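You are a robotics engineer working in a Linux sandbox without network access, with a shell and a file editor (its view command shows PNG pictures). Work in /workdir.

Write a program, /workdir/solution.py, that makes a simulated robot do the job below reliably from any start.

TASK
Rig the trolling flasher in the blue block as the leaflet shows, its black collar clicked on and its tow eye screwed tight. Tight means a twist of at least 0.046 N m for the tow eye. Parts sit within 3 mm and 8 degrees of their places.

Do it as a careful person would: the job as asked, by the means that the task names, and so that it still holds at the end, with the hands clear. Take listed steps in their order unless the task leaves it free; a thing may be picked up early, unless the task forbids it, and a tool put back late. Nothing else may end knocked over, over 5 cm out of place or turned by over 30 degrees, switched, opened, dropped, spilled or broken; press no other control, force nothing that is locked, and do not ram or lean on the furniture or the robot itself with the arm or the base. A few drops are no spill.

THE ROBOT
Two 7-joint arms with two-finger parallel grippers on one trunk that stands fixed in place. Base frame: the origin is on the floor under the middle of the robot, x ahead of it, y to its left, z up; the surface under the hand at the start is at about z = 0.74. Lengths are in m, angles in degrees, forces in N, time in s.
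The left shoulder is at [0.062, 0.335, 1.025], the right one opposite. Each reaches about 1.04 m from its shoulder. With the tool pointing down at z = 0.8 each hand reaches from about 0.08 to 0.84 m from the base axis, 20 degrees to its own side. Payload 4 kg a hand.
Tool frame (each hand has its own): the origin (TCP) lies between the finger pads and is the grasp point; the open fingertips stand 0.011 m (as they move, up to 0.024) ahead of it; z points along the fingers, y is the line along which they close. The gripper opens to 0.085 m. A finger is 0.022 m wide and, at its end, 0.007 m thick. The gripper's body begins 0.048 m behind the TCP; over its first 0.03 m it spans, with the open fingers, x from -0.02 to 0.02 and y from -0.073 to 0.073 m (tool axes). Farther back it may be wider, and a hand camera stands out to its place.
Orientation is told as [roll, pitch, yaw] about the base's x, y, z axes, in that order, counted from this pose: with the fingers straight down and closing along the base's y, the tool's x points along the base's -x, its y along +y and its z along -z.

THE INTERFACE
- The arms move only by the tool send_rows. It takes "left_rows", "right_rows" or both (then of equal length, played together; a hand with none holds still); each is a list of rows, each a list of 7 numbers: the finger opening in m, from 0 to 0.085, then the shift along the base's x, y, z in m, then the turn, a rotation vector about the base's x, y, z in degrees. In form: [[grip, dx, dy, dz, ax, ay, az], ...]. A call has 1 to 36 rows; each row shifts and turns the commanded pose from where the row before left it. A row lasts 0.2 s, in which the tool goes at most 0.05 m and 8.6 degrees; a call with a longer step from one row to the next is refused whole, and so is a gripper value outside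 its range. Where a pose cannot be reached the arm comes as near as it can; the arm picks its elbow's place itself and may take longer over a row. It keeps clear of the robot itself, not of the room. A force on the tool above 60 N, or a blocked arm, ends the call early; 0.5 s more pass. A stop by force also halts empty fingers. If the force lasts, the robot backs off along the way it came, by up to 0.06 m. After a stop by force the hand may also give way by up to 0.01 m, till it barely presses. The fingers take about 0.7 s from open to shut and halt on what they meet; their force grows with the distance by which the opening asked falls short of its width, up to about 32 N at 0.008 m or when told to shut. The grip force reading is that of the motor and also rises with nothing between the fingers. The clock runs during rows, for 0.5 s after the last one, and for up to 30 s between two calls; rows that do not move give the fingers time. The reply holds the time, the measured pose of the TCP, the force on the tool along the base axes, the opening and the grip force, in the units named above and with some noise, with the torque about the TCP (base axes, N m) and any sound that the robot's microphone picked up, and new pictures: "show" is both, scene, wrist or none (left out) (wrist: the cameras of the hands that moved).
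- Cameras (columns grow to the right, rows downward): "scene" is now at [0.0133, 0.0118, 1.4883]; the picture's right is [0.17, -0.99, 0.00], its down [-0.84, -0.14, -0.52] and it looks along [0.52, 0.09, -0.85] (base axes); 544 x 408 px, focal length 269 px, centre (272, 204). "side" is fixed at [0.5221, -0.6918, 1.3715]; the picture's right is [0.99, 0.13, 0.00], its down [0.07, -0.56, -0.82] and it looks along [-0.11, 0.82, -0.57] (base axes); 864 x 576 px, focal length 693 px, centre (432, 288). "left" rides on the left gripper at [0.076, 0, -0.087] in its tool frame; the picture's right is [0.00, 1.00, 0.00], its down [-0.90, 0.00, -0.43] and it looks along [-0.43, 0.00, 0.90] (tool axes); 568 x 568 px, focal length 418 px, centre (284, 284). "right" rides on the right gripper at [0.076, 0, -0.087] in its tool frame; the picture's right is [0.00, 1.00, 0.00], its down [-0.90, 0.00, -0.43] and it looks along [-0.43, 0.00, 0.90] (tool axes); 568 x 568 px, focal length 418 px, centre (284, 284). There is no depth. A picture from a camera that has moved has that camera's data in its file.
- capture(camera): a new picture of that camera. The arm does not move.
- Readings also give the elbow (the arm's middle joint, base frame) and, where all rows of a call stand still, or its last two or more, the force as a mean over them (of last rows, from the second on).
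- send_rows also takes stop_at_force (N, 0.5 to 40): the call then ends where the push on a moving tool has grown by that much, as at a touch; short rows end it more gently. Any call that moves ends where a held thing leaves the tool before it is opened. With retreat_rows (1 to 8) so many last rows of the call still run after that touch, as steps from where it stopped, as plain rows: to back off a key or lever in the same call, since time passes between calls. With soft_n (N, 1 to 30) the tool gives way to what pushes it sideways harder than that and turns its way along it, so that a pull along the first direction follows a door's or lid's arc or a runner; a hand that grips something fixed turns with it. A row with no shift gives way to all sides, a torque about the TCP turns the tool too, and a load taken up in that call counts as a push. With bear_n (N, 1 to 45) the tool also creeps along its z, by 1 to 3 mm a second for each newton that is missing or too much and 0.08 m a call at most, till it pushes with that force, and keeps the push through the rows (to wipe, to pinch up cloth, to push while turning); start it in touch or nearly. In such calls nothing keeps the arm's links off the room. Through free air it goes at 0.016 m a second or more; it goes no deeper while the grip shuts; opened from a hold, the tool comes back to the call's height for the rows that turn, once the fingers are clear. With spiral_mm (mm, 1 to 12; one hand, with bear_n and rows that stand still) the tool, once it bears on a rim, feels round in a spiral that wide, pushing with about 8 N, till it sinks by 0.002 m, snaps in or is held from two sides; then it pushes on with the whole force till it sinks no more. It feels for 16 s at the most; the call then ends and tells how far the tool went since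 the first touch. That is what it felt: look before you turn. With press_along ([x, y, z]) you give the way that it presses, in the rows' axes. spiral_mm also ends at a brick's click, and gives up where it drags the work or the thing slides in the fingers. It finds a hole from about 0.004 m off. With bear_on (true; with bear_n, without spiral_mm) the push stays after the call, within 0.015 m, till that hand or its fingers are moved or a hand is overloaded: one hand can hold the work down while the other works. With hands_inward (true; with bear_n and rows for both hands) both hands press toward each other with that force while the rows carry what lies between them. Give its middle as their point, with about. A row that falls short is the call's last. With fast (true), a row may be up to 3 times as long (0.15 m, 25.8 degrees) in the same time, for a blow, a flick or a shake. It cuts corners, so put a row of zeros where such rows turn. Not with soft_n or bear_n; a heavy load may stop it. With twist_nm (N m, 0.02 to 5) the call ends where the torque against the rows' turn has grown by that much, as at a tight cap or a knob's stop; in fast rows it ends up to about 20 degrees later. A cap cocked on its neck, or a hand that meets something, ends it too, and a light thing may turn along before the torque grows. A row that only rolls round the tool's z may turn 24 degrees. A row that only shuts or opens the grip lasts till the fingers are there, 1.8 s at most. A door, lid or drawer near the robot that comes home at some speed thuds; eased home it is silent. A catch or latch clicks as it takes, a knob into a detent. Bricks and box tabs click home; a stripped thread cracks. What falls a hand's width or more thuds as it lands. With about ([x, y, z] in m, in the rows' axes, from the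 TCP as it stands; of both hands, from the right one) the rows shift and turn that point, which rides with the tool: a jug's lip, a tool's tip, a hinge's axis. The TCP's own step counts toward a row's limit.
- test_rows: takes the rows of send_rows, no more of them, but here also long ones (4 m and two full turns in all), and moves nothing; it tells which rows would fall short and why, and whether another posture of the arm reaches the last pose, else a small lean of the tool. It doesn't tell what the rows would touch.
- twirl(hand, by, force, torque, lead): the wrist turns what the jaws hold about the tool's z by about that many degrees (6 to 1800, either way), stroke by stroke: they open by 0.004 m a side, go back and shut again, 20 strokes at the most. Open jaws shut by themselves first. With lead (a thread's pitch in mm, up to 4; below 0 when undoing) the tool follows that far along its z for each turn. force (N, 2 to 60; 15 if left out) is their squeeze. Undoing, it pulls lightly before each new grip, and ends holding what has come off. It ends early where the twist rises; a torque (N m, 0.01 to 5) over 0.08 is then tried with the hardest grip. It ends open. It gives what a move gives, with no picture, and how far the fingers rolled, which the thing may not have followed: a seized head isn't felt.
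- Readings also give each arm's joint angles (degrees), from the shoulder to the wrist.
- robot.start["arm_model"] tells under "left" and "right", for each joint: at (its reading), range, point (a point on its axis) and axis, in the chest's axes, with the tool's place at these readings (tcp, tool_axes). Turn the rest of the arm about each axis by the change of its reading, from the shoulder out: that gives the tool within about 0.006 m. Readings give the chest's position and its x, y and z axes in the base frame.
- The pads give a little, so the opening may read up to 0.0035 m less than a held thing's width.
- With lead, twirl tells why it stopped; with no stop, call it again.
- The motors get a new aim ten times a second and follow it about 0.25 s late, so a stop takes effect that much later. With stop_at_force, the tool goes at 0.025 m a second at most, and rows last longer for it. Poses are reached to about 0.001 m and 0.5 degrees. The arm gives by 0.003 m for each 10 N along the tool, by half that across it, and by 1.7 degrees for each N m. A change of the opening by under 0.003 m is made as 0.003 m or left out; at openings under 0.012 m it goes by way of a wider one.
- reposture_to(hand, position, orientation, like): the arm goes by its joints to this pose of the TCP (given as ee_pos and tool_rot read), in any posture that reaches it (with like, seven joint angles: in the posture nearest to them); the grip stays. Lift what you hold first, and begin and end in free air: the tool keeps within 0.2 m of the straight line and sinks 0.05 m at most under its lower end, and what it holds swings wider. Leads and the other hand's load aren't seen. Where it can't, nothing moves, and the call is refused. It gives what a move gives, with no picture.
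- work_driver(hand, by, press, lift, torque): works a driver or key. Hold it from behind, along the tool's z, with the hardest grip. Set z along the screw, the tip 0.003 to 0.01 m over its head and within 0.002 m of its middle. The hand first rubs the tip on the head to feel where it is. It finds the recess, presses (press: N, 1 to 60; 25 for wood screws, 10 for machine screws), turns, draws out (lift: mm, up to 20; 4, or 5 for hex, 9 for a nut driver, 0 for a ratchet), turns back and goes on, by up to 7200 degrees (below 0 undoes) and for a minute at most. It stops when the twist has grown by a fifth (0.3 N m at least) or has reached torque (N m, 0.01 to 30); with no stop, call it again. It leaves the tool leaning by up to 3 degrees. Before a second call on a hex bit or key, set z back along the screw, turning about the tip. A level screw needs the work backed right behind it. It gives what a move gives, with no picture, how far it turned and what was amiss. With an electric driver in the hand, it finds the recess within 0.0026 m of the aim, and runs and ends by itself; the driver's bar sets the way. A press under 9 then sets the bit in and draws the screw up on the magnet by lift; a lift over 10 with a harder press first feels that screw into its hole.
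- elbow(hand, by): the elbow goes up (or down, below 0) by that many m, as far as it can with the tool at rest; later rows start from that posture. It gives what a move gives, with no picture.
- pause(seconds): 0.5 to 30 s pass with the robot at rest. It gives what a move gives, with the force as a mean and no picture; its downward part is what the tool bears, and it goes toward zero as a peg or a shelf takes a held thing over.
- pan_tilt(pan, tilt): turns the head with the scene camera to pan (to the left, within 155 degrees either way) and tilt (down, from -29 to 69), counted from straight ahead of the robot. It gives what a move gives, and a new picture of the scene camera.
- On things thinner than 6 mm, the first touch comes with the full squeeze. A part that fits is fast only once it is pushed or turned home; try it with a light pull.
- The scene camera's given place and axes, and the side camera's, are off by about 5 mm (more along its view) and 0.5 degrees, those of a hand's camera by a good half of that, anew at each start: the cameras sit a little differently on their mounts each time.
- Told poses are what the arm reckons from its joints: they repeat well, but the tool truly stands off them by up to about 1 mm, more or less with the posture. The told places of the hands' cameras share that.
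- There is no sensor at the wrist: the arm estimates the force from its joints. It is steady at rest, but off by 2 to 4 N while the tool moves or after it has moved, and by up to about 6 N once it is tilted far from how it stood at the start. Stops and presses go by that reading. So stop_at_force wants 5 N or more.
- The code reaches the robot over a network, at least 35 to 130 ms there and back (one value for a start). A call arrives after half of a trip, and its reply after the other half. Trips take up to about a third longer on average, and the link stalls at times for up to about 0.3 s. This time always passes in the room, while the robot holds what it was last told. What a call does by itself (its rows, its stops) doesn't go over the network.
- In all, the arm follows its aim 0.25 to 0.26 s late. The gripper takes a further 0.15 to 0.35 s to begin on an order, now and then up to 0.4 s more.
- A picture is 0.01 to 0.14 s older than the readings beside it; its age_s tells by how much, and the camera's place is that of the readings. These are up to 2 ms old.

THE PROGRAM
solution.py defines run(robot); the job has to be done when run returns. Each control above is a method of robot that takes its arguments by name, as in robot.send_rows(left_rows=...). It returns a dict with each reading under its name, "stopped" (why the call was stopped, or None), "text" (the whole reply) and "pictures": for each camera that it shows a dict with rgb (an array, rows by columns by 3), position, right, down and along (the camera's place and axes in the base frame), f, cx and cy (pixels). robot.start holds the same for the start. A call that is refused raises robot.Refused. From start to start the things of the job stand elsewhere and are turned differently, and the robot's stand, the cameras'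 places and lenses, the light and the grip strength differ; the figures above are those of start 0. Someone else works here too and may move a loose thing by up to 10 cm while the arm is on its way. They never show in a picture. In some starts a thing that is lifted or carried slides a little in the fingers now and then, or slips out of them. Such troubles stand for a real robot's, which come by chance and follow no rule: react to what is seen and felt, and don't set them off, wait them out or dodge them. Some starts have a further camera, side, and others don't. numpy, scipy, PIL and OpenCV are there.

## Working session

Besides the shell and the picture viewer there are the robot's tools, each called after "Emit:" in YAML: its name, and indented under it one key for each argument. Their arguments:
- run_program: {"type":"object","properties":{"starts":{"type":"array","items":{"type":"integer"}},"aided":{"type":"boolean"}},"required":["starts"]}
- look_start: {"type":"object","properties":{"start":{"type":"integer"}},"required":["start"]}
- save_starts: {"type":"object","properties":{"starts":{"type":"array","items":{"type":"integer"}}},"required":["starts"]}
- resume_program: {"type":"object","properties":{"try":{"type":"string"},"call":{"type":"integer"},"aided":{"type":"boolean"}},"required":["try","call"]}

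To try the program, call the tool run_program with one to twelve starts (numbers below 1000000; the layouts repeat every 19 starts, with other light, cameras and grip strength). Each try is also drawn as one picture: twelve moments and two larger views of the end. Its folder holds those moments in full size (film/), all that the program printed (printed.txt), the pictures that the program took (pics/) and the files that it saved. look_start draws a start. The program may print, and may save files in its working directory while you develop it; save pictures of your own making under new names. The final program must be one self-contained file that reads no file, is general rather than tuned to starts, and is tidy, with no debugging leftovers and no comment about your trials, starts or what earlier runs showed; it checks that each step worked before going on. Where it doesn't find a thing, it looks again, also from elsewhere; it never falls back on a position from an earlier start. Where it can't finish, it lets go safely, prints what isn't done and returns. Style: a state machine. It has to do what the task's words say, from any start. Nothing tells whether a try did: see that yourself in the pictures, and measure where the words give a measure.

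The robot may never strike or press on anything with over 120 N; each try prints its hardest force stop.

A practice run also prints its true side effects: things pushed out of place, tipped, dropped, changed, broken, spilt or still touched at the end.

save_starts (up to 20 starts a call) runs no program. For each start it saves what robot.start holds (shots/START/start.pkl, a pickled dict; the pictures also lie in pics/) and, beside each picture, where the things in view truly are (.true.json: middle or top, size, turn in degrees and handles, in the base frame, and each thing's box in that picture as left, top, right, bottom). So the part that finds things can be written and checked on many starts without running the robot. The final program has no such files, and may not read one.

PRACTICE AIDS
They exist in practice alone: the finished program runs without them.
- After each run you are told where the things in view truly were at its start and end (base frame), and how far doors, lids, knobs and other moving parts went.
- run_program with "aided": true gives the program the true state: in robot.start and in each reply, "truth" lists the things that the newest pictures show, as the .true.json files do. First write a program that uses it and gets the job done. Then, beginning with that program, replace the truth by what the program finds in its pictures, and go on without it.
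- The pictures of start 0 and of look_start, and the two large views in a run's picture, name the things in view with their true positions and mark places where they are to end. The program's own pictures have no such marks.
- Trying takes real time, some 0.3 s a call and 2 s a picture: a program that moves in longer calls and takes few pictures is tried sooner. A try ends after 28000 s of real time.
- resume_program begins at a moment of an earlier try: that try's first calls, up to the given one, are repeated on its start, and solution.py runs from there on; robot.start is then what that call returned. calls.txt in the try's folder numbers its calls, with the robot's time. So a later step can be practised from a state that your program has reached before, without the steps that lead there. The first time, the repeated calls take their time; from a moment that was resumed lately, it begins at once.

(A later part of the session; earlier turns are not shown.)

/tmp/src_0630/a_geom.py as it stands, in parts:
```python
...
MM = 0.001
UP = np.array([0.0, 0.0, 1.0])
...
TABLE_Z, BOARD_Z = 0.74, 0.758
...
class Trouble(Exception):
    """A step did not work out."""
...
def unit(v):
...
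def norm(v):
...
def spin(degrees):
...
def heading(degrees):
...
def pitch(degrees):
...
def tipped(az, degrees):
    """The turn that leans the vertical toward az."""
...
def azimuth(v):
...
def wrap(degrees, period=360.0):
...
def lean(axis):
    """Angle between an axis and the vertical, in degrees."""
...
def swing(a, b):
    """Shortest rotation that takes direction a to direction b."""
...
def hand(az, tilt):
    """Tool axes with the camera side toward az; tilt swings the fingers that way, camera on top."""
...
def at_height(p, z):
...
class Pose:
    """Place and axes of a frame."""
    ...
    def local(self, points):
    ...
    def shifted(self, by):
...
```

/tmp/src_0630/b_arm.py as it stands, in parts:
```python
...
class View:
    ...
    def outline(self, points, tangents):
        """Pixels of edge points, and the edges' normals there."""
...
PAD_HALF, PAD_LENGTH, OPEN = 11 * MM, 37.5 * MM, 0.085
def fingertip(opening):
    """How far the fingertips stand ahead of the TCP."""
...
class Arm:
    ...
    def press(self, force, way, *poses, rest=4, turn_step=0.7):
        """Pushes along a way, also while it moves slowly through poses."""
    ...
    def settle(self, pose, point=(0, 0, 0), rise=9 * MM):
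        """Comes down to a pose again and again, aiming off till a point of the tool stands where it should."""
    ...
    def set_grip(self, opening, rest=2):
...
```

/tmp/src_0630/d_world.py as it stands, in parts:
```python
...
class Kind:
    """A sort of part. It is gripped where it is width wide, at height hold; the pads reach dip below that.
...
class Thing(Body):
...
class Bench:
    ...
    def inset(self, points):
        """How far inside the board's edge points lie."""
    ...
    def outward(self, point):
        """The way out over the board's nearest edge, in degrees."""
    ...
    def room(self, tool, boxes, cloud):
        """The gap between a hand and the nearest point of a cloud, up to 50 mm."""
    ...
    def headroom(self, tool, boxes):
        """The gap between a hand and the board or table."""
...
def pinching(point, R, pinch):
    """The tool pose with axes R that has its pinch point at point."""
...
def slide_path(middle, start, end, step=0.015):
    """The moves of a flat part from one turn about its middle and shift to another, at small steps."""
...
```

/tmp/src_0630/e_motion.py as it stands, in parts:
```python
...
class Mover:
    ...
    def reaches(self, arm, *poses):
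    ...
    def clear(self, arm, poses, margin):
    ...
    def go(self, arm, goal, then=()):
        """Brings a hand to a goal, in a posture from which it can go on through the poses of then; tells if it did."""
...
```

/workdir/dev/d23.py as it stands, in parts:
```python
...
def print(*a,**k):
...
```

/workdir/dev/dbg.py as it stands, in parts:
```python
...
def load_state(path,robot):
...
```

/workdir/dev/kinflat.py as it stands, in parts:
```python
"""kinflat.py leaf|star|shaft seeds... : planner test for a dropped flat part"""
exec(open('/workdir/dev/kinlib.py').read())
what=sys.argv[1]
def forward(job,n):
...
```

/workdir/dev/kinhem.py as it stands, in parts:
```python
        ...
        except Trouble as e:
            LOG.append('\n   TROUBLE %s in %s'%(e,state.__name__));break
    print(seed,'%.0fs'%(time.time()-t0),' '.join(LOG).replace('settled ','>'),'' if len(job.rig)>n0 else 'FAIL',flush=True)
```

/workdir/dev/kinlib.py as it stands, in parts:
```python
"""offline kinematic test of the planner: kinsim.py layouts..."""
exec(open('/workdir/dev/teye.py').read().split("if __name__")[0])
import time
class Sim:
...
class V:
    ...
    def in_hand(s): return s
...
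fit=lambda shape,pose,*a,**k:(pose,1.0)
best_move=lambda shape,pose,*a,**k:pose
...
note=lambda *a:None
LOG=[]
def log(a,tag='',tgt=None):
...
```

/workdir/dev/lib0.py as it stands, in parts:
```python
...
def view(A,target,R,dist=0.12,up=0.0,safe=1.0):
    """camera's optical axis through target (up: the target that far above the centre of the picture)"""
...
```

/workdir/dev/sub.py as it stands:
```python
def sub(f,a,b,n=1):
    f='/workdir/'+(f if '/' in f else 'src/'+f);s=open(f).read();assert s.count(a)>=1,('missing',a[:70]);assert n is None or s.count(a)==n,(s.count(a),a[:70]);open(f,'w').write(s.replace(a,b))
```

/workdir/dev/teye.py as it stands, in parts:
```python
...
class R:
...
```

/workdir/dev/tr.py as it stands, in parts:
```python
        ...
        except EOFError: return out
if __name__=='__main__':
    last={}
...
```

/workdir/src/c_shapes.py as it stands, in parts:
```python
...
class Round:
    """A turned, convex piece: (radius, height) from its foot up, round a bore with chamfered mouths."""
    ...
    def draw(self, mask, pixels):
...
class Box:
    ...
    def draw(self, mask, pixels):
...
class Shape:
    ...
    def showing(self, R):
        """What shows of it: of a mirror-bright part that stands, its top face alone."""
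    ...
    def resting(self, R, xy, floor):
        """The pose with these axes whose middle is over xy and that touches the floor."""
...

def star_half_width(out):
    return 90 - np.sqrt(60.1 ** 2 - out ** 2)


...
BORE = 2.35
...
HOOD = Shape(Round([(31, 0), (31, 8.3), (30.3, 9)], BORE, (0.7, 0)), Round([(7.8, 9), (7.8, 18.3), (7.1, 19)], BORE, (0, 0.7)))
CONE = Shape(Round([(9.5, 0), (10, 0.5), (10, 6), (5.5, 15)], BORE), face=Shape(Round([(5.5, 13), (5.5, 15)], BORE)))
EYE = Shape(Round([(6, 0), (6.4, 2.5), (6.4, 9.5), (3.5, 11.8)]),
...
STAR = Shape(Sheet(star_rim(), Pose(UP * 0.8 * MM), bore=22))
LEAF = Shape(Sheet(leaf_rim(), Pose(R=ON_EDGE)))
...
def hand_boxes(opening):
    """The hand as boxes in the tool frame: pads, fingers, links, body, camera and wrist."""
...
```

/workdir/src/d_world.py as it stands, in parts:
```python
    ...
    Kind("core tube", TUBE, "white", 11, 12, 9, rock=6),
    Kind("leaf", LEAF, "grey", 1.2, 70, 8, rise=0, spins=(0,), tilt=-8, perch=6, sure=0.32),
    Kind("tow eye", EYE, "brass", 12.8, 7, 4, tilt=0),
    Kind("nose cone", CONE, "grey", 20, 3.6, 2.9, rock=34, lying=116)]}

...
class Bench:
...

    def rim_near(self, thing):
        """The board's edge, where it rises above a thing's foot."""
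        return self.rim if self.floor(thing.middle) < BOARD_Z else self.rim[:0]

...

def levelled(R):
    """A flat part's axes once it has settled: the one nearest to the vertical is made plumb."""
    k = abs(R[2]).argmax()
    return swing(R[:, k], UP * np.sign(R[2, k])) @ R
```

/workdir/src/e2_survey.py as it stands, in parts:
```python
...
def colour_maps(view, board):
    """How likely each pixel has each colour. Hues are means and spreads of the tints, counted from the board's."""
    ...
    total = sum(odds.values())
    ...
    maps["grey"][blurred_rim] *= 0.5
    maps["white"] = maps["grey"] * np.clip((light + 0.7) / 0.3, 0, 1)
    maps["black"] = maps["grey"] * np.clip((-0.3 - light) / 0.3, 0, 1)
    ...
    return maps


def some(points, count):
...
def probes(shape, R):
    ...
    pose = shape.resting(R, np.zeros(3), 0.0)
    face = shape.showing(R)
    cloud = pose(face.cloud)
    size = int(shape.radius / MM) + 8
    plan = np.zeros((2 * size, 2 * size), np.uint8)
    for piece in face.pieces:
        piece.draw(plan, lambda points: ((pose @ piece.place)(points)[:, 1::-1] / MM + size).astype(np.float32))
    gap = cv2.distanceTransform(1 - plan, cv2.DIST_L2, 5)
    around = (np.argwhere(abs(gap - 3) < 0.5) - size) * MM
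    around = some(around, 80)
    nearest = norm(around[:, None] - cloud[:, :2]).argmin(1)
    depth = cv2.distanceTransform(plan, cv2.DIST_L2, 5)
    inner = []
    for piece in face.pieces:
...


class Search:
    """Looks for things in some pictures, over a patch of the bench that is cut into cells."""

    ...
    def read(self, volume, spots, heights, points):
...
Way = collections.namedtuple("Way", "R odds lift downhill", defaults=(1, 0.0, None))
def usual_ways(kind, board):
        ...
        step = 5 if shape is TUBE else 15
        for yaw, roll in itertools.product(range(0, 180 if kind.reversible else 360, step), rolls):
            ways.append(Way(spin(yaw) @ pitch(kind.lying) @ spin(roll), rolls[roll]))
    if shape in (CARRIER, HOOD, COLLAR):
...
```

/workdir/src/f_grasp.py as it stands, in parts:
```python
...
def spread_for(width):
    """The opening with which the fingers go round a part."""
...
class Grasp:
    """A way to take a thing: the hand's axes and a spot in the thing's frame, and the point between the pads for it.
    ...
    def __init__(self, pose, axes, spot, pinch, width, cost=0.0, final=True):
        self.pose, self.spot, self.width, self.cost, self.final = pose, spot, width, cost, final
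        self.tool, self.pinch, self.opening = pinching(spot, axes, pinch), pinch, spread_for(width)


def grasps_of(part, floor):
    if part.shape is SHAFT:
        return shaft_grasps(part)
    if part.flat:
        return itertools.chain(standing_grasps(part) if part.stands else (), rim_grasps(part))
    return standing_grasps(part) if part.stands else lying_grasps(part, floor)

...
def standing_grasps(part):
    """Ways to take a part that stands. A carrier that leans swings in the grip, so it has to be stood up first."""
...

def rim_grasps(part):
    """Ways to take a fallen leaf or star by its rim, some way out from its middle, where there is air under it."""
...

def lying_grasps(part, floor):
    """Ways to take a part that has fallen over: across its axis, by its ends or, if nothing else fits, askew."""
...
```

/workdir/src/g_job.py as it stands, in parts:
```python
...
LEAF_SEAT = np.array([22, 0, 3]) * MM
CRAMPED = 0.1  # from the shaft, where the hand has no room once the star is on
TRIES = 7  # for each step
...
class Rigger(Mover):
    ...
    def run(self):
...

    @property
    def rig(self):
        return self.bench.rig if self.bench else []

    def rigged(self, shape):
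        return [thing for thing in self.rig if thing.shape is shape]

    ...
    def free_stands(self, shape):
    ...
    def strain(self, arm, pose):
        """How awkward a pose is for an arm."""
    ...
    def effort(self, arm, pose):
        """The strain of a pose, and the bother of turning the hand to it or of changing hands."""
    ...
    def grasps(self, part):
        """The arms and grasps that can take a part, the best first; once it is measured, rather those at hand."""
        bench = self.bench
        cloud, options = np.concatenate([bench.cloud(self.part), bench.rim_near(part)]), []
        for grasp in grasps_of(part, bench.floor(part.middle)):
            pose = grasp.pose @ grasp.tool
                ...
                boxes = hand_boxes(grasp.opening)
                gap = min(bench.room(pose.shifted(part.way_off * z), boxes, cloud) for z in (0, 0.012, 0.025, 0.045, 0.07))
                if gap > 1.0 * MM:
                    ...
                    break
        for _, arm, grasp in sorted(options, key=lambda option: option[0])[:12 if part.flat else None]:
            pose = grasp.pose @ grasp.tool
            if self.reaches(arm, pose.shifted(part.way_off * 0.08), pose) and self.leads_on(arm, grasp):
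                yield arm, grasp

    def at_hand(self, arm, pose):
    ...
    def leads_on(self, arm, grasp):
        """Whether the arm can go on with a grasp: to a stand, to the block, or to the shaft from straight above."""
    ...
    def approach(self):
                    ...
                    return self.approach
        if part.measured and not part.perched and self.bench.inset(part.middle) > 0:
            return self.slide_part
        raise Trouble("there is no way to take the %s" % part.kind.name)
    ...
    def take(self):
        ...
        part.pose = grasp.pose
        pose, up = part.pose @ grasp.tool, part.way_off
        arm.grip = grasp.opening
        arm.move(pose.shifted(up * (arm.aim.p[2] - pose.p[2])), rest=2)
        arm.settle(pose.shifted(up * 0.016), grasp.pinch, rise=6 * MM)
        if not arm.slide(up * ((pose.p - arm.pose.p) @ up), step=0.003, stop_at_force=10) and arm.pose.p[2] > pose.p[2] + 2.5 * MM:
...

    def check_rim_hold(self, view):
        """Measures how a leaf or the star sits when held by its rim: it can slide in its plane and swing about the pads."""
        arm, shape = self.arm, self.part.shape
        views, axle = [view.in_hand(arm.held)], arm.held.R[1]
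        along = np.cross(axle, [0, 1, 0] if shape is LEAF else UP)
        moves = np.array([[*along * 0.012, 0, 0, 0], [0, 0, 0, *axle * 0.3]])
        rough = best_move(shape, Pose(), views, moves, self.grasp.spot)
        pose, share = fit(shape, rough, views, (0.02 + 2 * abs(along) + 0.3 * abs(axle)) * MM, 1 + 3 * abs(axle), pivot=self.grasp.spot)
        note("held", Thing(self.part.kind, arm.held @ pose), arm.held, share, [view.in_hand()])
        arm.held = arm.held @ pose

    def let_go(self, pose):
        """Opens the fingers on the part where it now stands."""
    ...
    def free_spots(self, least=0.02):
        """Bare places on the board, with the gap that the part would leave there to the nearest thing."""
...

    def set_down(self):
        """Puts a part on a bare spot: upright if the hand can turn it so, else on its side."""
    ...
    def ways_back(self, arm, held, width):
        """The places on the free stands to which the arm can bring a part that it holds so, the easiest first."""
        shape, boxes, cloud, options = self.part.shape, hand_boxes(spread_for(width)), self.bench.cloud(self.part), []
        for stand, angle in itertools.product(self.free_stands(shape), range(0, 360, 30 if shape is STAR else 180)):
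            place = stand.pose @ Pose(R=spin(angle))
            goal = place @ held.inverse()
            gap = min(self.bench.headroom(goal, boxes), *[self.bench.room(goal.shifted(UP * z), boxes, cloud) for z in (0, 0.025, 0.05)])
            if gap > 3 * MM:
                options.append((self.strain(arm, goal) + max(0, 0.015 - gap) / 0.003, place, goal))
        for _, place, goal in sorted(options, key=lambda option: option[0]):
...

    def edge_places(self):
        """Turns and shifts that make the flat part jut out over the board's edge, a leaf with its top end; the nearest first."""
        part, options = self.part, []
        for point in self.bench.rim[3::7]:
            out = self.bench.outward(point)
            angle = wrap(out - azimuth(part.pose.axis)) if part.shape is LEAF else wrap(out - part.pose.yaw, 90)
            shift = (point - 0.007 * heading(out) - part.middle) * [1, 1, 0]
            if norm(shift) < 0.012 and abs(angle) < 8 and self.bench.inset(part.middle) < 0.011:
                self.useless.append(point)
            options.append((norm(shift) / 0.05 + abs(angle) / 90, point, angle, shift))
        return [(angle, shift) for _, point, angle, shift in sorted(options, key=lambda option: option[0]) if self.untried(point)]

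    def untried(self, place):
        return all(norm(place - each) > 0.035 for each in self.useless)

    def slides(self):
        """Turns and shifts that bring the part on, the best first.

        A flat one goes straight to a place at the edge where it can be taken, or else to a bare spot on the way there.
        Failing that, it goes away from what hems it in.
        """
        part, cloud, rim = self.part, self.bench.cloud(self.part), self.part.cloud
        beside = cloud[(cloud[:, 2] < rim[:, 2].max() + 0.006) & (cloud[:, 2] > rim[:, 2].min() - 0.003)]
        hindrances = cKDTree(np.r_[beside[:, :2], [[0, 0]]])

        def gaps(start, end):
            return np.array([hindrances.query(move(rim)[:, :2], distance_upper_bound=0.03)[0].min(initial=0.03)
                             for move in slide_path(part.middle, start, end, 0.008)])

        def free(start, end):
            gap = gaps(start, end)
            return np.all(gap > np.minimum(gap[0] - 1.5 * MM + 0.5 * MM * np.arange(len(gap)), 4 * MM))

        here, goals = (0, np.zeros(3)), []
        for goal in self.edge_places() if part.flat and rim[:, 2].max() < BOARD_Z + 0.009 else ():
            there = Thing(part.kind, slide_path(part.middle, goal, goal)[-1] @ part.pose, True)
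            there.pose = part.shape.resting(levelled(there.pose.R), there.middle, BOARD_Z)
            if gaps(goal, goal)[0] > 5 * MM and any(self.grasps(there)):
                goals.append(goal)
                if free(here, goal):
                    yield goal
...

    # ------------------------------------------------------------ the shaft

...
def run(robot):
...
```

View /tmp/m.png

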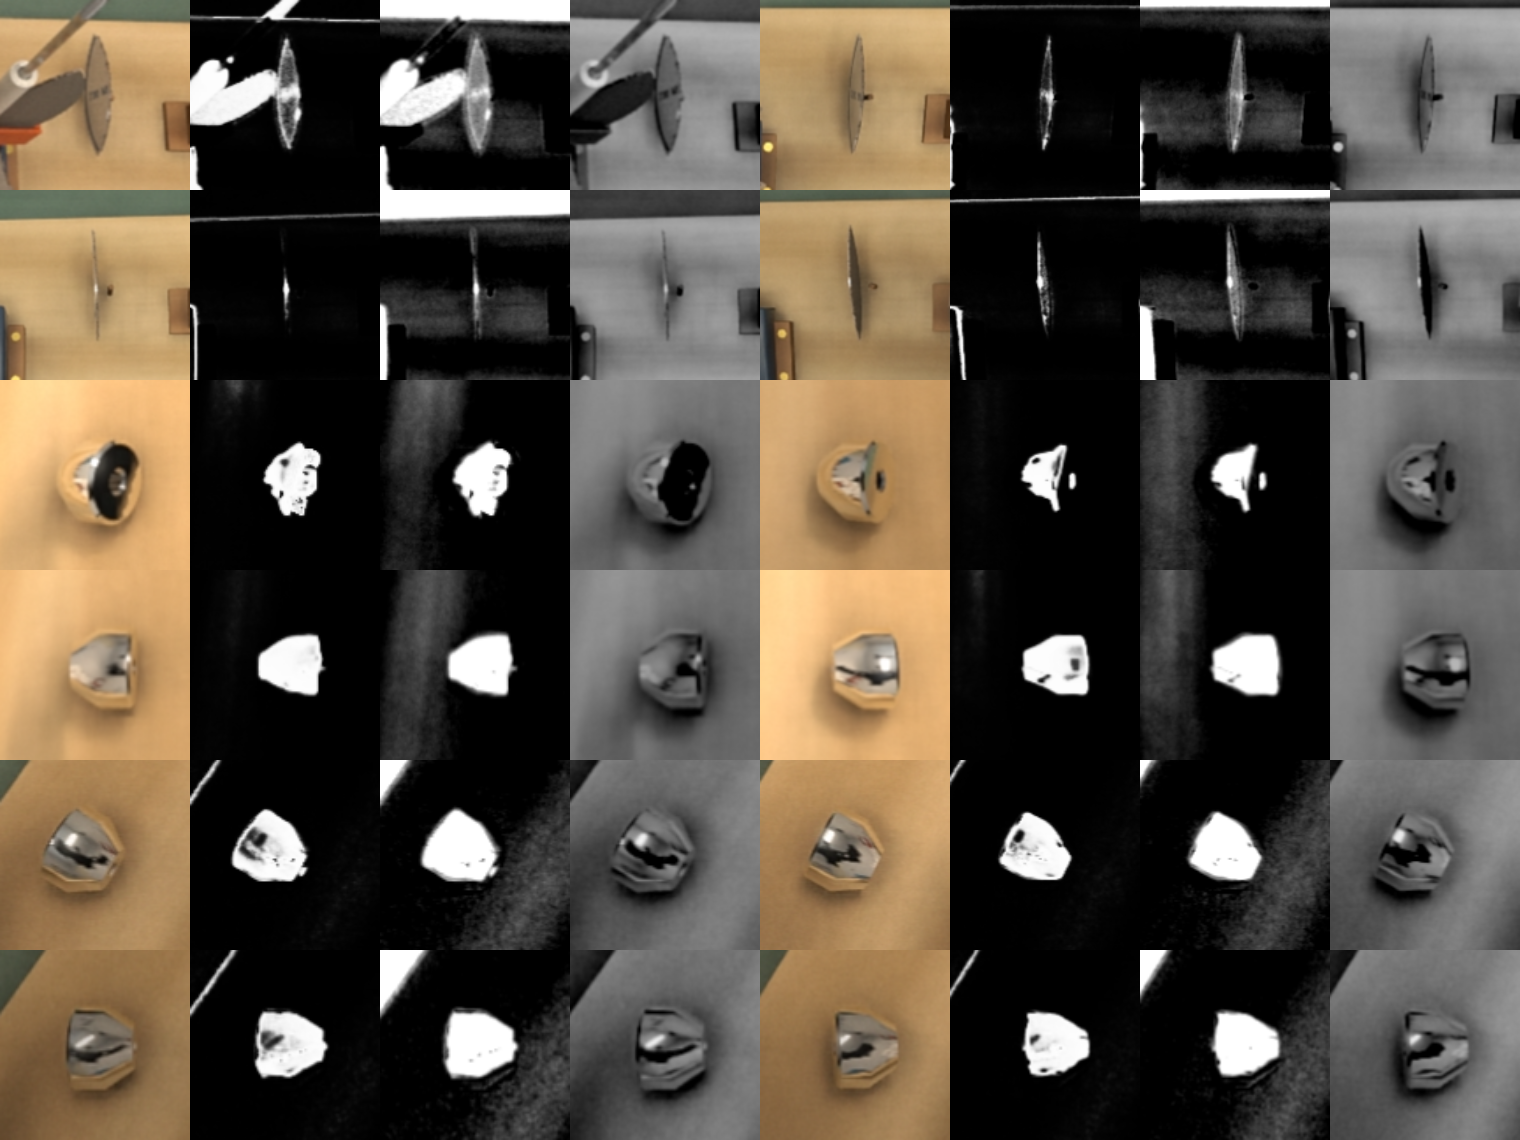

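```bash
cd /workdir
cat > /tmp/e.py <<'E'
import sys;sys.path.insert(0,'/workdir/dev')
from sub import sub
# shapes, kinds
sub('c_shapes.py','Round([(9.5, 0), (10, 0.5), (10, 6), (5.5, 15)], BORE)','Round([(9.5, 0), (10, 0.5), (10, 7.5), (5.5, 15)], BORE)')
sub('d_world.py','rock=34, lying=116)','rock=34, lying=121)')
sub('d_world.py','''Kind("leaf", LEAF, "grey", 1.2, 70, 8, rise=0, spins=(0,), tilt=-8, perch=6, sure=0.32)''','''Kind("leaf", LEAF, "silver", 1.2, 70, 8, rise=0, spins=(0,), tilt=-8, rock=0, perch=6, sure=0.32)''')
sub('d_world.py','''    @property
    def way_off(self):
        """The direction in which the fingers come to it and lift it."""
        return self.pose.axis if lean(self.pose.axis) < 42 else UP

''','')
sub('d_world.py','''    def rim_near(self, thing):''','''    def settled(self, shape, pose):
        """Where a part comes to rest after a slide: level on the board, or leaning off its edge."""
        middle, k = pose(shape.middle), abs(pose.R[2]).argmax()
        pose = shape.resting(swing(pose.R[:, k], UP * np.sign(pose.R[2, k])) @ pose.R, middle, BOARD_Z)
        edge = at_height(middle + self.inset(middle) * heading(self.outward(middle)), BOARD_Z)
        return pose if self.inset(middle) > 0 else Pose(edge, tipped(self.outward(middle), 19)) @ Pose(-edge) @ pose

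    def rim_near(self, thing):''')
sub('d_world.py','''

def levelled(R):
    """A flat part's axes once it has settled: the one nearest to the vertical is made plumb."""
    k = abs(R[2]).argmax()
    return swing(R[:, k], UP * np.sign(R[2, k])) @ R
''','')
sub('e2_survey.py','''    maps["white"] =''','''    maps["silver"] = maps["grey"] + maps["wood"] * np.clip((-a / 2 - b - 0.07) / 0.05, 0, 1) * ~blurred_rim
    maps["white"] =''')
sub('e2_survey.py','''        for yaw, roll in itertools.product(range(0, 180 if kind.reversible else 360, step), rolls):
            ways.append(Way(spin(yaw) @ pitch(kind.lying) @ spin(roll), rolls[roll]))''','''        for yaw, angle, roll in itertools.product(range(0, 180 if kind.reversible else 360, step), {90, kind.lying}, rolls):
            ways.append(Way(spin(yaw) @ pitch(angle) @ spin(roll), rolls[roll]))''')
# grasps
sub('f_grasp.py','''        self.tool, self.pinch, self.opening = pinching(spot, axes, pinch), pinch, spread_for(width)
''','''        self.tool, self.pinch, self.opening = pinching(spot, axes, pinch), pinch, spread_for(width)

    @property
    def way_off(self):
        """The direction from which the fingers come, and in which they lift the thing."""
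        closing = self.pose.R @ self.tool.R[:, 1]
        return self.pose.axis if lean(self.pose.axis) < 42 else unit(UP - closing * closing[2])
''')
sub('f_grasp.py','''    if part.flat:
        return itertools.chain(standing_grasps(part) if part.stands else (), rim_grasps(part))
''','''    if part.shape is LEAF and part.fallen:
        return leaf_grasps(part)
''')
s=open('/workdir/src/f_grasp.py').read()
a=s.index('def rim_grasps');b=s.index('def lying_grasps')
s=s[:a]+'''def leaf_grasps(part):
    """Ways to take a fallen leaf: by its faces if it is steep, else across its widest part, where that has air under it."""
    by_faces = [(z, 0, cover, 1.2) for z in (70, 55, 40, 25, 10) for cover in (8, 3)]
    by_rim = [(40, x, cover, 31) for x in (0, 4, -4, 7.5, -7.5) for cover in (9, 6.5, 4.5)]
    for angle, tilt in itertools.product((0, 90, 180, 270), range(-180, 180, 8)):
        axes = hand(angle, tilt)
        _, closing, fingers = part.pose.R[2] @ axes
        for z, x, cover, width in np.array(by_rim if angle % 180 else by_faces) * MM if abs(closing) < 0.72 and fingers < -0.5 else ():
            cost = 10 + 8 * (1 + fingers) + (9 * MM - cover + abs(x) / 3) / MM + max(0, abs(tilt) - 66) / 20
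            grasp = Grasp(part.pose, axes, UP * z, np.array([x, 0, fingertip(width) - cover]), width, cost, False)
            if grasp.tool.local(LEAF.corners)[:, 2].min() > fingertip(width) - 0.05:
                yield grasp


'''+s[b:]
open('/workdir/src/f_grasp.py','w').write(s)

sub('g_job.py','''        """The arms and grasps that can take a part, the best first; once it is measured, rather those at hand."""''',
'''        """The arms and grasps that can take a part, the best first; once it is measured, rather those at hand.

        A fallen leaf that cannot be brought to the rack may still be taken, to be laid down elsewhere.
        """''')
sub('g_job.py','pose.shifted(part.way_off * z), boxes, cloud)','pose.shifted(grasp.way_off * z), boxes, cloud)')
sub('g_job.py','''        for _, arm, grasp in sorted(options, key=lambda option: option[0])[:12 if part.flat else None]:
            pose = grasp.pose @ grasp.tool
            if self.reaches(arm, pose.shifted(part.way_off * 0.08), pose) and self.leads_on(arm, grasp):
                yield arm, grasp
''','''        spare = []
        for _, arm, grasp in sorted(options, key=lambda option: option[0]):
            pose = grasp.pose @ grasp.tool
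            if self.leads_on(arm, grasp):
                if self.reaches(arm, pose.shifted(grasp.way_off * 0.08), pose):
                    yield arm, grasp
            elif part.flat:
                spare.append((arm, grasp, pose))
        yield from ((arm, grasp) for arm, grasp, pose in spare if self.reaches(arm, pose.shifted(grasp.way_off * 0.08), pose))
''')
sub('g_job.py','''        if part.measured and not part.perched and self.bench.inset(part.middle) > 0:''','''        if part.measured and not part.perched and self.bench.inset(part.middle) > -0.02 * part.flat:''')
sub('g_job.py','''        pose, up = part.pose @ grasp.tool, part.way_off''','''        pose, up = part.pose @ grasp.tool, grasp.way_off''')
sub('g_job.py','''arm.settle(pose.shifted(up * 0.016), grasp.pinch, rise=6 * MM)''','''arm.settle(pose.shifted(up * (0.026 if part.flat else 0.016)), grasp.pinch, rise=6 * MM)''')
s=open('/workdir/src/g_job.py').read()
a=s.index('    def check_rim_hold');b=s.index('    def let_go')
s=s[:a]+'''    def check_rim_hold(self, view):
        """Measures how a leaf sits when held by its rim: it can slide along itself and swing about the pads."""
        arm, views = self.arm, [view.in_hand(self.arm.held)]
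        rough = best_move(LEAF, Pose(), views, np.array([[0, 0, 0.008, 0, 0, 0], [0, 0, 0, 0.3, 0, 0]]))
        pose, share = fit(LEAF, rough, views, [0.0003, 0.0003, 0.002], [4, 1, 1])
        note("held", Thing(self.part.kind, arm.held @ pose), arm.held, share, [view.in_hand()])
        arm.held = arm.held @ pose

'''+s[b:]
a=s.index('    def edge_places');b=s.index('    # ------------------------------------------------------------ the shaft')
s=s[:a]+'''    def edge_places(self):
        """Turns and shifts after which a flat part leans off the board, a leaf with its foot down; the nearest first.

        The board's near edge is left out, as the table ends close behind it.
        """
        part, bench, options = self.part, self.bench, []
        for point in bench.rim[3::7]:
            out = bench.outward(point)
            angle = wrap(out - azimuth(-part.pose.axis)) if part.shape is LEAF else wrap(out - part.pose.yaw, 90)
            shift = (point + OVERHANG * heading(out) - part.middle) * [1, 1, 0]
            if norm(shift) < 0.006:
                self.useless.append(point)
            if abs(wrap(out - bench.board.yaw)) < 135 and bench.inset(point - 0.05 * heading(out)) > 0.049:
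                options.append((norm(shift) / 0.05 + abs(angle) / 30, point, (angle, shift)))
        for _, point, goal in sorted(options, key=lambda option: option[0]):
            there = Thing(part.kind, bench.settled(part.shape, slide_path(part.middle, goal, goal)[-1] @ part.pose), True)
            if self.untried(point) and cKDTree(bench.cloud(part)).query(there.cloud)[0].min() > 0.012:
                if any(self.leads_on(*best) for best in itertools.islice(self.grasps(there), 1)):
                    yield goal

    def untried(self, place):
        return all(norm(place - each) > 0.035 for each in self.useless)

    def slides(self):
        """Turns and shifts that bring the part on, the best first.

        A flat one goes over the edge once it lies square before it, and else to a bare spot on the way there;
        it turns only while it travels. Failing that, a part goes away from what hems it in.
        """
        part, cloud, rim = self.part, self.bench.cloud(self.part), self.part.cloud
        low = part.middle[2] + 2.5 * MM if part.flat else rim[:, 2].min() - 3 * MM
        beside = cloud[(cloud[:, 2] > low) & (cloud[:, 2] < rim[:, 2].max() + 0.012)]
        hindrances = cKDTree(np.r_[beside[:, :2], [[0, 0]]])

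        def gaps(start, end):
            return np.array([hindrances.query(move(rim)[:, :2], distance_upper_bound=0.03)[0].min(initial=0.03)
                             for move in slide_path(part.middle, start, end, 0.008)])

        def free(start, end):
            gap = gaps(start, end)
            return np.all(gap > np.minimum(gap[0] - 1.5 * MM + 0.3 * MM * np.arange(len(gap)), 4 * MM))

        here, options = (0, np.zeros(3)), []
        for goal in itertools.islice(self.edge_places(), 8 * (part.flat and np.ptp(rim[:, 2]) < 0.03)):
            if abs(goal[0]) < 18 and norm(goal[1]) < 0.12 and free(here, goal):
                yield goal
            for (spot, _), share in itertools.product(self.free_spots(-0.02)[::2], (1, 0)):
                shift = (spot - part.middle) * [1, 1, 0]
                angle = share * np.clip(goal[0], -norm(shift) / MM, norm(shift) / MM)
                cost = norm(shift) / 0.1 + max(0, norm(goal[1] - shift) - 0.07) / 0.03 + abs(goal[0] - angle) / 15
                options += [(cost, (angle, shift), goal)] * self.untried(spot)
        for _, via, goal in sorted(options, key=lambda option: option[0])[:2500]:
            if free(here, via) and free(via, goal):
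                yield via
        nudges = [(0, 0.05 * heading(az)) for az in range(0, 360, 10) if self.bench.inset(part.middle + 0.05 * heading(az)) > 0.025]
        yield from sorted(nudges, key=lambda nudge: -gaps(here, nudge).mean())

    def fingertips_on(self, moves, opening):
        """Arms and paths of the hand with which the fingertips can lead the part through moves, the best first.

        One fingertip at least stays over the board.
        """
        part, options = self.part, []
        cloud, boxes = self.bench.cloud(part), hand_boxes(opening)
        top = at_height(part.middle, part.cloud[norm((part.cloud - part.middle)[:, :2]) < opening / 2 + 0.015, 2].max())
        sides = azimuth(part.pose.axis) + np.array([90, -90]) if part.shape is LEAF else part.pose.yaw + np.arange(0, 360, 15)
        for az, tilt in itertools.product(sides, (0, 12, -12, 25, -25, 38, -38, 50, 62)):
            start = pinching(top, hand(az, tilt), np.array([-np.sign(tilt) * PAD_HALF, 0, fingertip(opening)]))
            path, tips = [move @ start for move in moves], top + np.outer([1, -1], heading(az + 90) * opening / 2)
            if min(self.bench.inset(move(tips)).max() for move in moves) > 0.003:
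                if all(self.bench.room(pose, boxes, cloud) > 2 * MM for pose in [start.shifted(UP * 0.03), *path]):
                    options += [(self.effort(arm, start) + self.strain(arm, path[-1]) + abs(tilt) / 10, arm, path) for arm in self.arms]
        return [option[1:] for option in sorted(options, key=lambda option: option[0])]

    def slide_part(self):
        """Slides a part that cannot be taken where it is under the fingertips."""
        part = self.part
        if self.bench.inset(part.middle) > 0.03:
            self.useless.append(part.middle)
        for slide, opening in ((slide, opening) for slide in itertools.islice(self.slides(), 100) for opening in (0.048,) * part.flat + (0.004,)):
            moves = slide_path(part.middle, (0, np.zeros(3)), slide)
            for arm, path in self.fingertips_on(moves, opening):
                if self.reaches(arm, path[0].shifted(UP * 0.06), *path):
                    arm.set_grip(opening, rest=3)
                    if self.go(arm, path[0].shifted(UP * 0.03), path):
                        self.arm = arm
                        self.lead(path)
                        part.pose, part.measured = self.bench.settled(part.shape, moves[-1] @ part.pose), False
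                        return self.approach
        raise Trouble("there is no way to slide the %s" % part.kind.name)

    def lead(self, path):
        """Sets the fingertips down at the start of a path and leads them along it under a light push."""
        arm = self.arm
        arm.settle(path[0].shifted(UP * 0.008))
        arm.slide(-UP * 0.022, step=0.0012, stop_at_force=6)
        log(arm, "touch", path[0])
        arm.press(8, -UP)
        for first in range(1, len(path), 7):
            poses = [Pose(at_height(pose.p, arm.aim.p[2]), pose.R) for pose in path[first:first + 7]]
            arm.press(8, -UP, *poses, rest=0, turn_step=1.5)
            log(arm, "led", poses[-1])
        arm.slide(UP * 0.012, step=0.0015)
        arm.slide(UP * 0.02, step=0.005)

'''+s[b:]
open('/workdir/src/g_job.py','w').write(s)
sub('g_job.py','''CRAMPED = 0.1 ''','''OVERHANG = 14 * MM  # of a flat part's middle, when it leans off the board
CRAMPED = 0.1 ''')
sub('g_job.py','''        """The places on the free stands to which the arm can bring a part that it holds so, the easiest first."""
        shape, boxes, cloud, options = self.part.shape, hand_boxes(spread_for(width)), self.bench.cloud(self.part), []
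        for stand, angle in itertools.product(self.free_stands(shape), range(0, 360, 30 if shape is STAR else 180)):
''','''        """The places on the free stands to which the arm can bring a part that it holds so, the easiest first.

        There are none for a fallen leaf that is held by its faces: it was too steep to tell which way round it is.
        """
        shape, boxes, cloud, options = self.part.shape, hand_boxes(spread_for(width)), self.bench.cloud(self.part), []
        stands = [] if self.part.flat and width < 0.01 else self.free_stands(shape)
        for stand, angle in itertools.product(stands, range(0, 360, 30 if shape is STAR else 180)):
''')
sub('g_job.py','''            gap = min(self.bench.headroom(goal, boxes), *[self.bench.room(goal.shifted(UP * z), boxes, cloud) for z in (0, 0.025, 0.05)])
            if gap > 3 * MM:''','''            gap = self.bench.headroom(goal, boxes)
            gap = min([gap] + [self.bench.room(goal.shifted(UP * z), boxes, cloud) for z in (0, 0.025, 0.05) if gap > 0])
            if gap > 3 * MM:''')
E
cp -r src dev/bak/src_pre024; python3 /tmp/e.py && ./mk.sh && cat > /tmp/r.py <<'E'
exec(open('/workdir/dev/kinlib.py').read())
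# replay planning from a checkpoint: r.py run ck
def resume(run,ck):
    r=Sim(int(run.split('start')[1])%19);job,st=load_state('/workdir/runs/%s/%s'%(run,ck),r);r.job=job
    for a in job.arms:
        r.ch[a.name]=a.chain;r.q[a.name]=a.joints;r.p[a.name]=a.chain.forward(a.joints)[0];a.aim=r.p[a.name];r.o[a.name]=a.opening
    return job,st
def play(job,state):
    b=job.bench;n0=len(job.rig);n=0;LOG.clear();part=job.part
    LOG.append('%s at %s az %d lean %d:'%(part.kind.name,b.board.local(part.middle).round(3),azimuth(part.pose.axis),lean(part.pose.axis)))
    t0=time.time()
    while len(job.rig)==n0 and n<60:
        try:
            nm=state.__name__;t1=time.time();state=state();n+=1
            if nm=='slide_part': LOG.append('-> %s az %d (%.0fs)'%(b.board.local(part.middle)[:2].round(2),azimuth(part.pose.axis),time.time()-t1))
            elif time.time()-t1>6: LOG.append('[%s %.0fs]'%(nm,time.time()-t1))
            if nm=='set_down' and part.shape is LEAF: part.pose=b.settled(LEAF,part.pose@Pose(R=spin(90*(abs(part.pose.R[2,1])<.7))))
        except Trouble as e:
            LOG.append('\n   TROUBLE %s in %s'%(e,state.__name__));break
    print('%.0fs'%(time.time()-t0),' '.join(LOG).replace('settled ','>'),'' if len(job.rig)>n0 else 'FAIL',flush=True)
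if __name__=='__main__':
    job,st=resume(sys.argv[1],sys.argv[2]);play(job,job.approach)
E
grep -n "located leaf\|== ck\|!!" runs/023_start71/log.txt | tail -32 | head -14| cut -c1-170;  grep -n "located leaf\|== ck\|!!" runs/023_start77/log.txt | grep -A8 "on purpose" | cut -c1-170
```

```text
347:== ck 503 approach 12 leaf t 1295.7
348:!! Step 13: there is no way to take the leaf.
349:== ck 503 recover 12 leaf t 1295.7
350:== ck 506 survey 12 leaf t 1304.4
357:== ck 526 next_part 12 leaf t 1351.5
358:== ck 526 approach 12 leaf t 1351.5
359:#162 located leaf [ 0.5754 -0.2252  0.7454] lean 110.7 yaw -88.2 d [-0.1  0.6 -1.9] rot [-7.5  0.1  3.6] share 0.691 TRUE err [ 1.3 -0.2  0.9] tilt 110 yaw -89.0
360:== ck 530 approach 12 leaf t 1360.3
361:!! Step 13: there is no way to take the leaf.
362:== ck 530 recover 12 leaf t 1360.3
363:== ck 533 survey 12 leaf t 1368.8
370:== ck 549 next_part 12 leaf t 1411.6
371:== ck 549 approach 12 leaf t 1411.6
372:#169 located leaf [ 0.5758 -0.2252  0.745 ] lean 114.1 yaw -90.4 d [ 0.4 -0.  -0.3] rot [ 4.   3.6 -2. ] share 0.688 TRUE err [ 2.4 -0.1  2.3] tilt 110 yaw -89.0
202:!! Step 10: dropped on purpose.
203:== ck 270 recover 9 leaf t 675.6
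204:== ck 272 survey 9 leaf t 678.2
214:== ck 290 next_part 9 leaf t 712.3
215:== ck 290 approach 9 leaf t 712.3
216:#094 located leaf [ 0.5596 -0.266   0.8341] lean 0.8 yaw 0.3 d [-0.1 -2.   0.4] rot [ 0.1 -0.8  1.6] share 0.716 TRUE err [-1.  -1.   0.1] tilt 1 yaw 0.0
217:== ck 293 approach 9 leaf t 727.0
218:== ck 293 take 9 leaf t 727.0
220:== ck 299 slot_leaf 9 leaf t 737.0
```

```bash
cd /workdir; grep -B3 "no way to slide" runs/023_start77/log.txt | head -5 | cut -c1-170; sed -i 's/^Rigger.check_rim_hold=.*/Rigger.check_rim_hold=lambda *a:None/' dev/kinlib.py; cp /tmp/r.py dev/replan.py; python3 dev/replan.py 023_start71 ck_0530.st; CK=$(grep -B1 "no way to slide" runs/023_start77/log.txt | head -1 | awk '{printf "ck_%04d.st",$3}'); python3 - <<E
exec(open('/workdir/dev/replan.py').read().split('if __name__')[0])
job,st=resume('023_start77','$CK');job.part.measured=True;print(st.__name__)
play(job,job.approach)
E
```

```text
#106 located leaf [ 0.5813 -0.2443  0.765 ] lean 90.2 yaw -97.5 d [60.4 -7.7  3.1] rot [ -27.6 -177.6    3.4] share 0.725 TRUE err [0.5 0.6 2.1] tilt 89 yaw -97.0
== ck 361 approach 12 leaf t 869.1
== ck 361 slide_part 12 leaf t 869.1
!! Step 13: there is no way to slide the leaf.
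--
20s leaf at [ 0.162 -0.136 -0.002] az 2 lean 110: shut r(1,13) set down r(45,37) touch l(-44,0) -> [0.1  0.34] az -179 (12s) touch l(90,0) -> [0.16 0.32] az -179 (1s) shut l(0,27) in 1.0 l(90,-43) shut r(-179,-8) in 1.0 r(178,-7) 
recover
31s leaf at [ 0.067 -0.25   0.007] az -7 lean 90: 
   TROUBLE there is no way to slide the leaf in slide_part FAIL
```

```bash
cd /workdir; python3 - <<E
exec(open('/workdir/dev/replan.py').read().split('if __name__')[0])
job,st=resume('023_start77','ck_0361.st');job.part.measured=True;b=job.bench;part=job.part
print([(t.kind.name,b.board.local(t.middle).round(3),t.fallen) for t in b.loose])
print([(b.board.local(t.middle).round(3)) for t in b.fixtures])
t0=time.time()
print([(round(a),s.round(3)) for a,s in itertools.islice(job.edge_places(),8)],time.time()-t0)
for s in itertools.islice(job.slides(),5):
    moves=slide_path(part.middle,(0,np.zeros(3)),s);print(s,len(job.fingertips_on(moves,.048)),len(job.fingertips_on(moves,.004)))
c=b.cloud(part);d=c-part.middle;k=(norm(d[:,:2])<.04);print(np.unique((d[k]*1000).round(),axis=0)[::12])
E
```

```text
[('leaf hood', array([-0.062, -0.34 ,  0.009]), False), ('red bead', array([ 0.163, -0.248, -0.013]), False), ('green bead', array([ 0.066,  0.39 , -0.013]), False), ('tow eye', array([0.146, 0.028, 0.007]), False), ('nose cone', array([-0.095, -0.219,  0.007]), False), ('leaf', array([ 0.067, -0.25 ,  0.007]), True)]
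[array([0.185, 0.078, 0.011]), array([0.185, 0.078, 0.125]), array([0.041, 0.002, 0.013]), array([ 0.04 , -0.   ,  0.006]), array([0.056, 0.292, 0.023]), array([-0.035,  0.039,  0.015]), array([ 0.09 , -0.125,  0.007]), array([ 0.077, -0.185,  0.015]), array([ 0.076, -0.32 ,  0.015]), array([ 0.077, -0.23 ,  0.015]), array([ 0.076, -0.275,  0.014])]
[(98, array([ 0.004, -0.144, -0.   ])), (98, array([-0.017, -0.144, -0.   ])), (98, array([ 0.025, -0.144, -0.   ])), (98, array([-0.038, -0.144, -0.   ])), (98, array([-0.059, -0.144, -0.   ])), (98, array([-0.08 , -0.144, -0.   ])), (-172, array([ 0.097, -0.042, -0.   ])), (-172, array([ 0.097,  0.043, -0.   ]))] 9.735374927520752
(np.float64(97.52722718755251), array([-0.1011, -0.0434, -0.    ])) 0 0
(np.float64(97.52722718755251), array([-0.1011, -0.0434, -0.    ])) 0 0
(np.float64(97.52722718755251), array([-0.1011, -0.0434, -0.    ])) 0 0
(np.float64(93.37353120110848), array([-0.0896, -0.0262, -0.    ])) 0 0
(np.float64(97.52722718755251), array([-0.1126, -0.0262, -0.    ])) 0 0
[[ -7. -37.  -7.]
 [ -7. -14.  -7.]
 [ -6.  19.  -0.]
 [ -5. -30.   9.]
 [ -5.  -3.   0.]
 [ -4.  15.  16.]
 [ -2. -31.  -1.]
 [ -1.  25.  -0.]
 [  0.  -3.   1.]
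 [  1. -26.  -1.]
 [  2.  24.  16.]
 [  4.  -9.  -1.]
 [  5.  25.   0.]
 [  6. -21.   4.]
 [  7.  24.   5.]
 [  9. -20.  -1.]
 [ 10.  25.   0.]
 [ 11.  14.  -6.]
 [ 13.  16.   6.]
 [ 14. -31.  -1.]
 [ 15.  25.   0.]
 [ 16.  14.  -6.]
 [ 17. -21.   4.]
 [ 19.  24.   0.]
 [ 20.  -3.  -4.]
 [ 22.  -3.  -5.]
 [ 23. -25.  15.]
 [ 24.  20.  16.]
 [ 25. -20.  -4.]
 [ 26.  20.  -6.]
 [ 27.   9.  -5.]]
```

```bash
cd /workdir; cat > /tmp/e.py <<'E'
import sys;sys.path.insert(0,'/workdir/dev')
from sub import sub
sub('c_shapes.py','''def star_half_width(out):''','''class Plan:
    """A shape as seen from straight above."""

    def __init__(self, shape, pose):
        size = int(shape.radius / MM) + 30
        self.corner, drawn = pose(shape.middle)[:2] - size * MM, np.zeros((2 * size, 2 * size), np.uint8)
        for piece in shape.pieces:
            piece.draw(drawn, lambda points: (((pose @ piece.place)(points)[:, :2] - self.corner)[:, ::-1] / MM).astype(np.float32))
        self.distance = (cv2.distanceTransform(1 - drawn, cv2.DIST_L2, 5) - cv2.distanceTransform(drawn, cv2.DIST_L2, 5)) * MM

    def outside(self, points):
        """How far points lie outside its outline."""
        cells = np.round((points[:, :2] - self.corner) / MM).astype(int)
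        return self.distance[tuple(np.clip(cells, 0, len(self.distance) - 1).T)]

    def around(self, gap):
        return self.corner + np.argwhere(abs(self.distance - gap) < 0.5 * MM) * MM


def star_half_width(out):''')
s=open('/workdir/src/e2_survey.py').read()
a=s.index('    face = shape.showing(R)\n    cloud');b=s.index('class Search')
s=s[:a]+'''    face = shape.showing(R)
    cloud, plan, inner = pose(face.cloud), Plan(face, pose), []
    for piece in face.pieces:
        points = (pose @ piece.place)(piece.cloud())
        depths = -plan.outside(points)
        inner.append(points[depths >= min(1.99 * MM, depths.max() / 2, depths.max())])
    around = some(plan.around(3 * MM), 80)
    nearest = norm(around[:, None] - cloud[:, :2]).argmin(1)
    return some(np.concatenate(inner), 80), np.c_[around, cloud[nearest, 2]], cloud


'''+s[b:]
open('/workdir/src/e2_survey.py','w').write(s)
sub('g_job.py','''        beside = cloud[(cloud[:, 2] > low) & (cloud[:, 2] < rim[:, 2].max() + 0.012)]
        hindrances = cKDTree(np.r_[beside[:, :2], [[0, 0]]])

        def gaps(start, end):
            return np.array([hindrances.query(move(rim)[:, :2], distance_upper_bound=0.03)[0].min(initial=0.03)
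                             for move in slide_path(part.middle, start, end, 0.008)])

        def free(start, end):
            gap = gaps(start, end)
            return np.all(gap > np.minimum(gap[0] - 1.5 * MM + 0.3 * MM * np.arange(len(gap)), 4 * MM))

        here, options = (0, np.zeros(3)), []
''','''        plan, beside = Plan(part.shape, part.pose), cloud[(cloud[:, 2] > low) & (cloud[:, 2] < rim[:, 2].max() + 0.012)]

        def gaps(start, end):
            return np.array([plan.outside(move.local(beside)).min(initial=0.03) for move in slide_path(part.middle, start, end, 0.008)])

        def free(start, end):
            gap = gaps(start, end)
            return np.all(gap > np.minimum(gap[0] - 2 * MM + 0.2 * MM * np.arange(len(gap)), 4 * MM))

        here, options, spots = (0, np.zeros(3)), [], [spot for spot, _ in self.free_spots(-0.02)[::2] if self.untried(spot)]
''')
sub('g_job.py','''            for (spot, _), share in itertools.product(self.free_spots(-0.02)[::2], (1, 0)):''','''            for spot, share in itertools.product(spots, (1, 0)):''')
sub('g_job.py','''                options += [(cost, (angle, shift), goal)] * self.untried(spot)
        for _, via, goal in sorted(options, key=lambda option: option[0])[:2500]:
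            if free(here, via) and free(via, goal):
                yield via
''','''                options.append((cost, (angle, shift), goal))
        vias = (via for _, via, goal in sorted(options, key=lambda option: option[0]) if free(here, via) and free(via, goal))
        yield from itertools.islice(vias, 100)
''')
sub('g_job.py','''        for slide, opening in ((slide, opening) for slide in itertools.islice(self.slides(), 100) for opening in (0.048,) * part.flat + (0.004,)):''','''        for slide, opening in ((slide, opening) for slide in self.slides() for opening in (0.048,) * part.flat + (0.004,)):''')
E
python3 /tmp/e.py;  python3 - <<E
exec(open('/workdir/dev/replan.py').read().split('if __name__')[0])
job,st=resume('023_start77','ck_0361.st');job.part.measured=True;print(st.__name__)
play(job,job.approach)
E
python3 dev/replan.py 023_start71 ck_0530.st
```

```text
recover
42s leaf at [ 0.067 -0.25   0.007] az -7 lean 90: 
   TROUBLE there is no way to slide the leaf in slide_part FAIL
21s leaf at [ 0.162 -0.136 -0.002] az 2 lean 110: shut r(1,13) set down r(45,37) touch l(-44,0) -> [0.1  0.34] az -179 (13s) touch l(90,0) -> [0.16 0.32] az -179 (1s) shut l(0,27) in 1.0 l(90,-43) shut r(-179,-8) in 1.0 r(178,-7) 
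```

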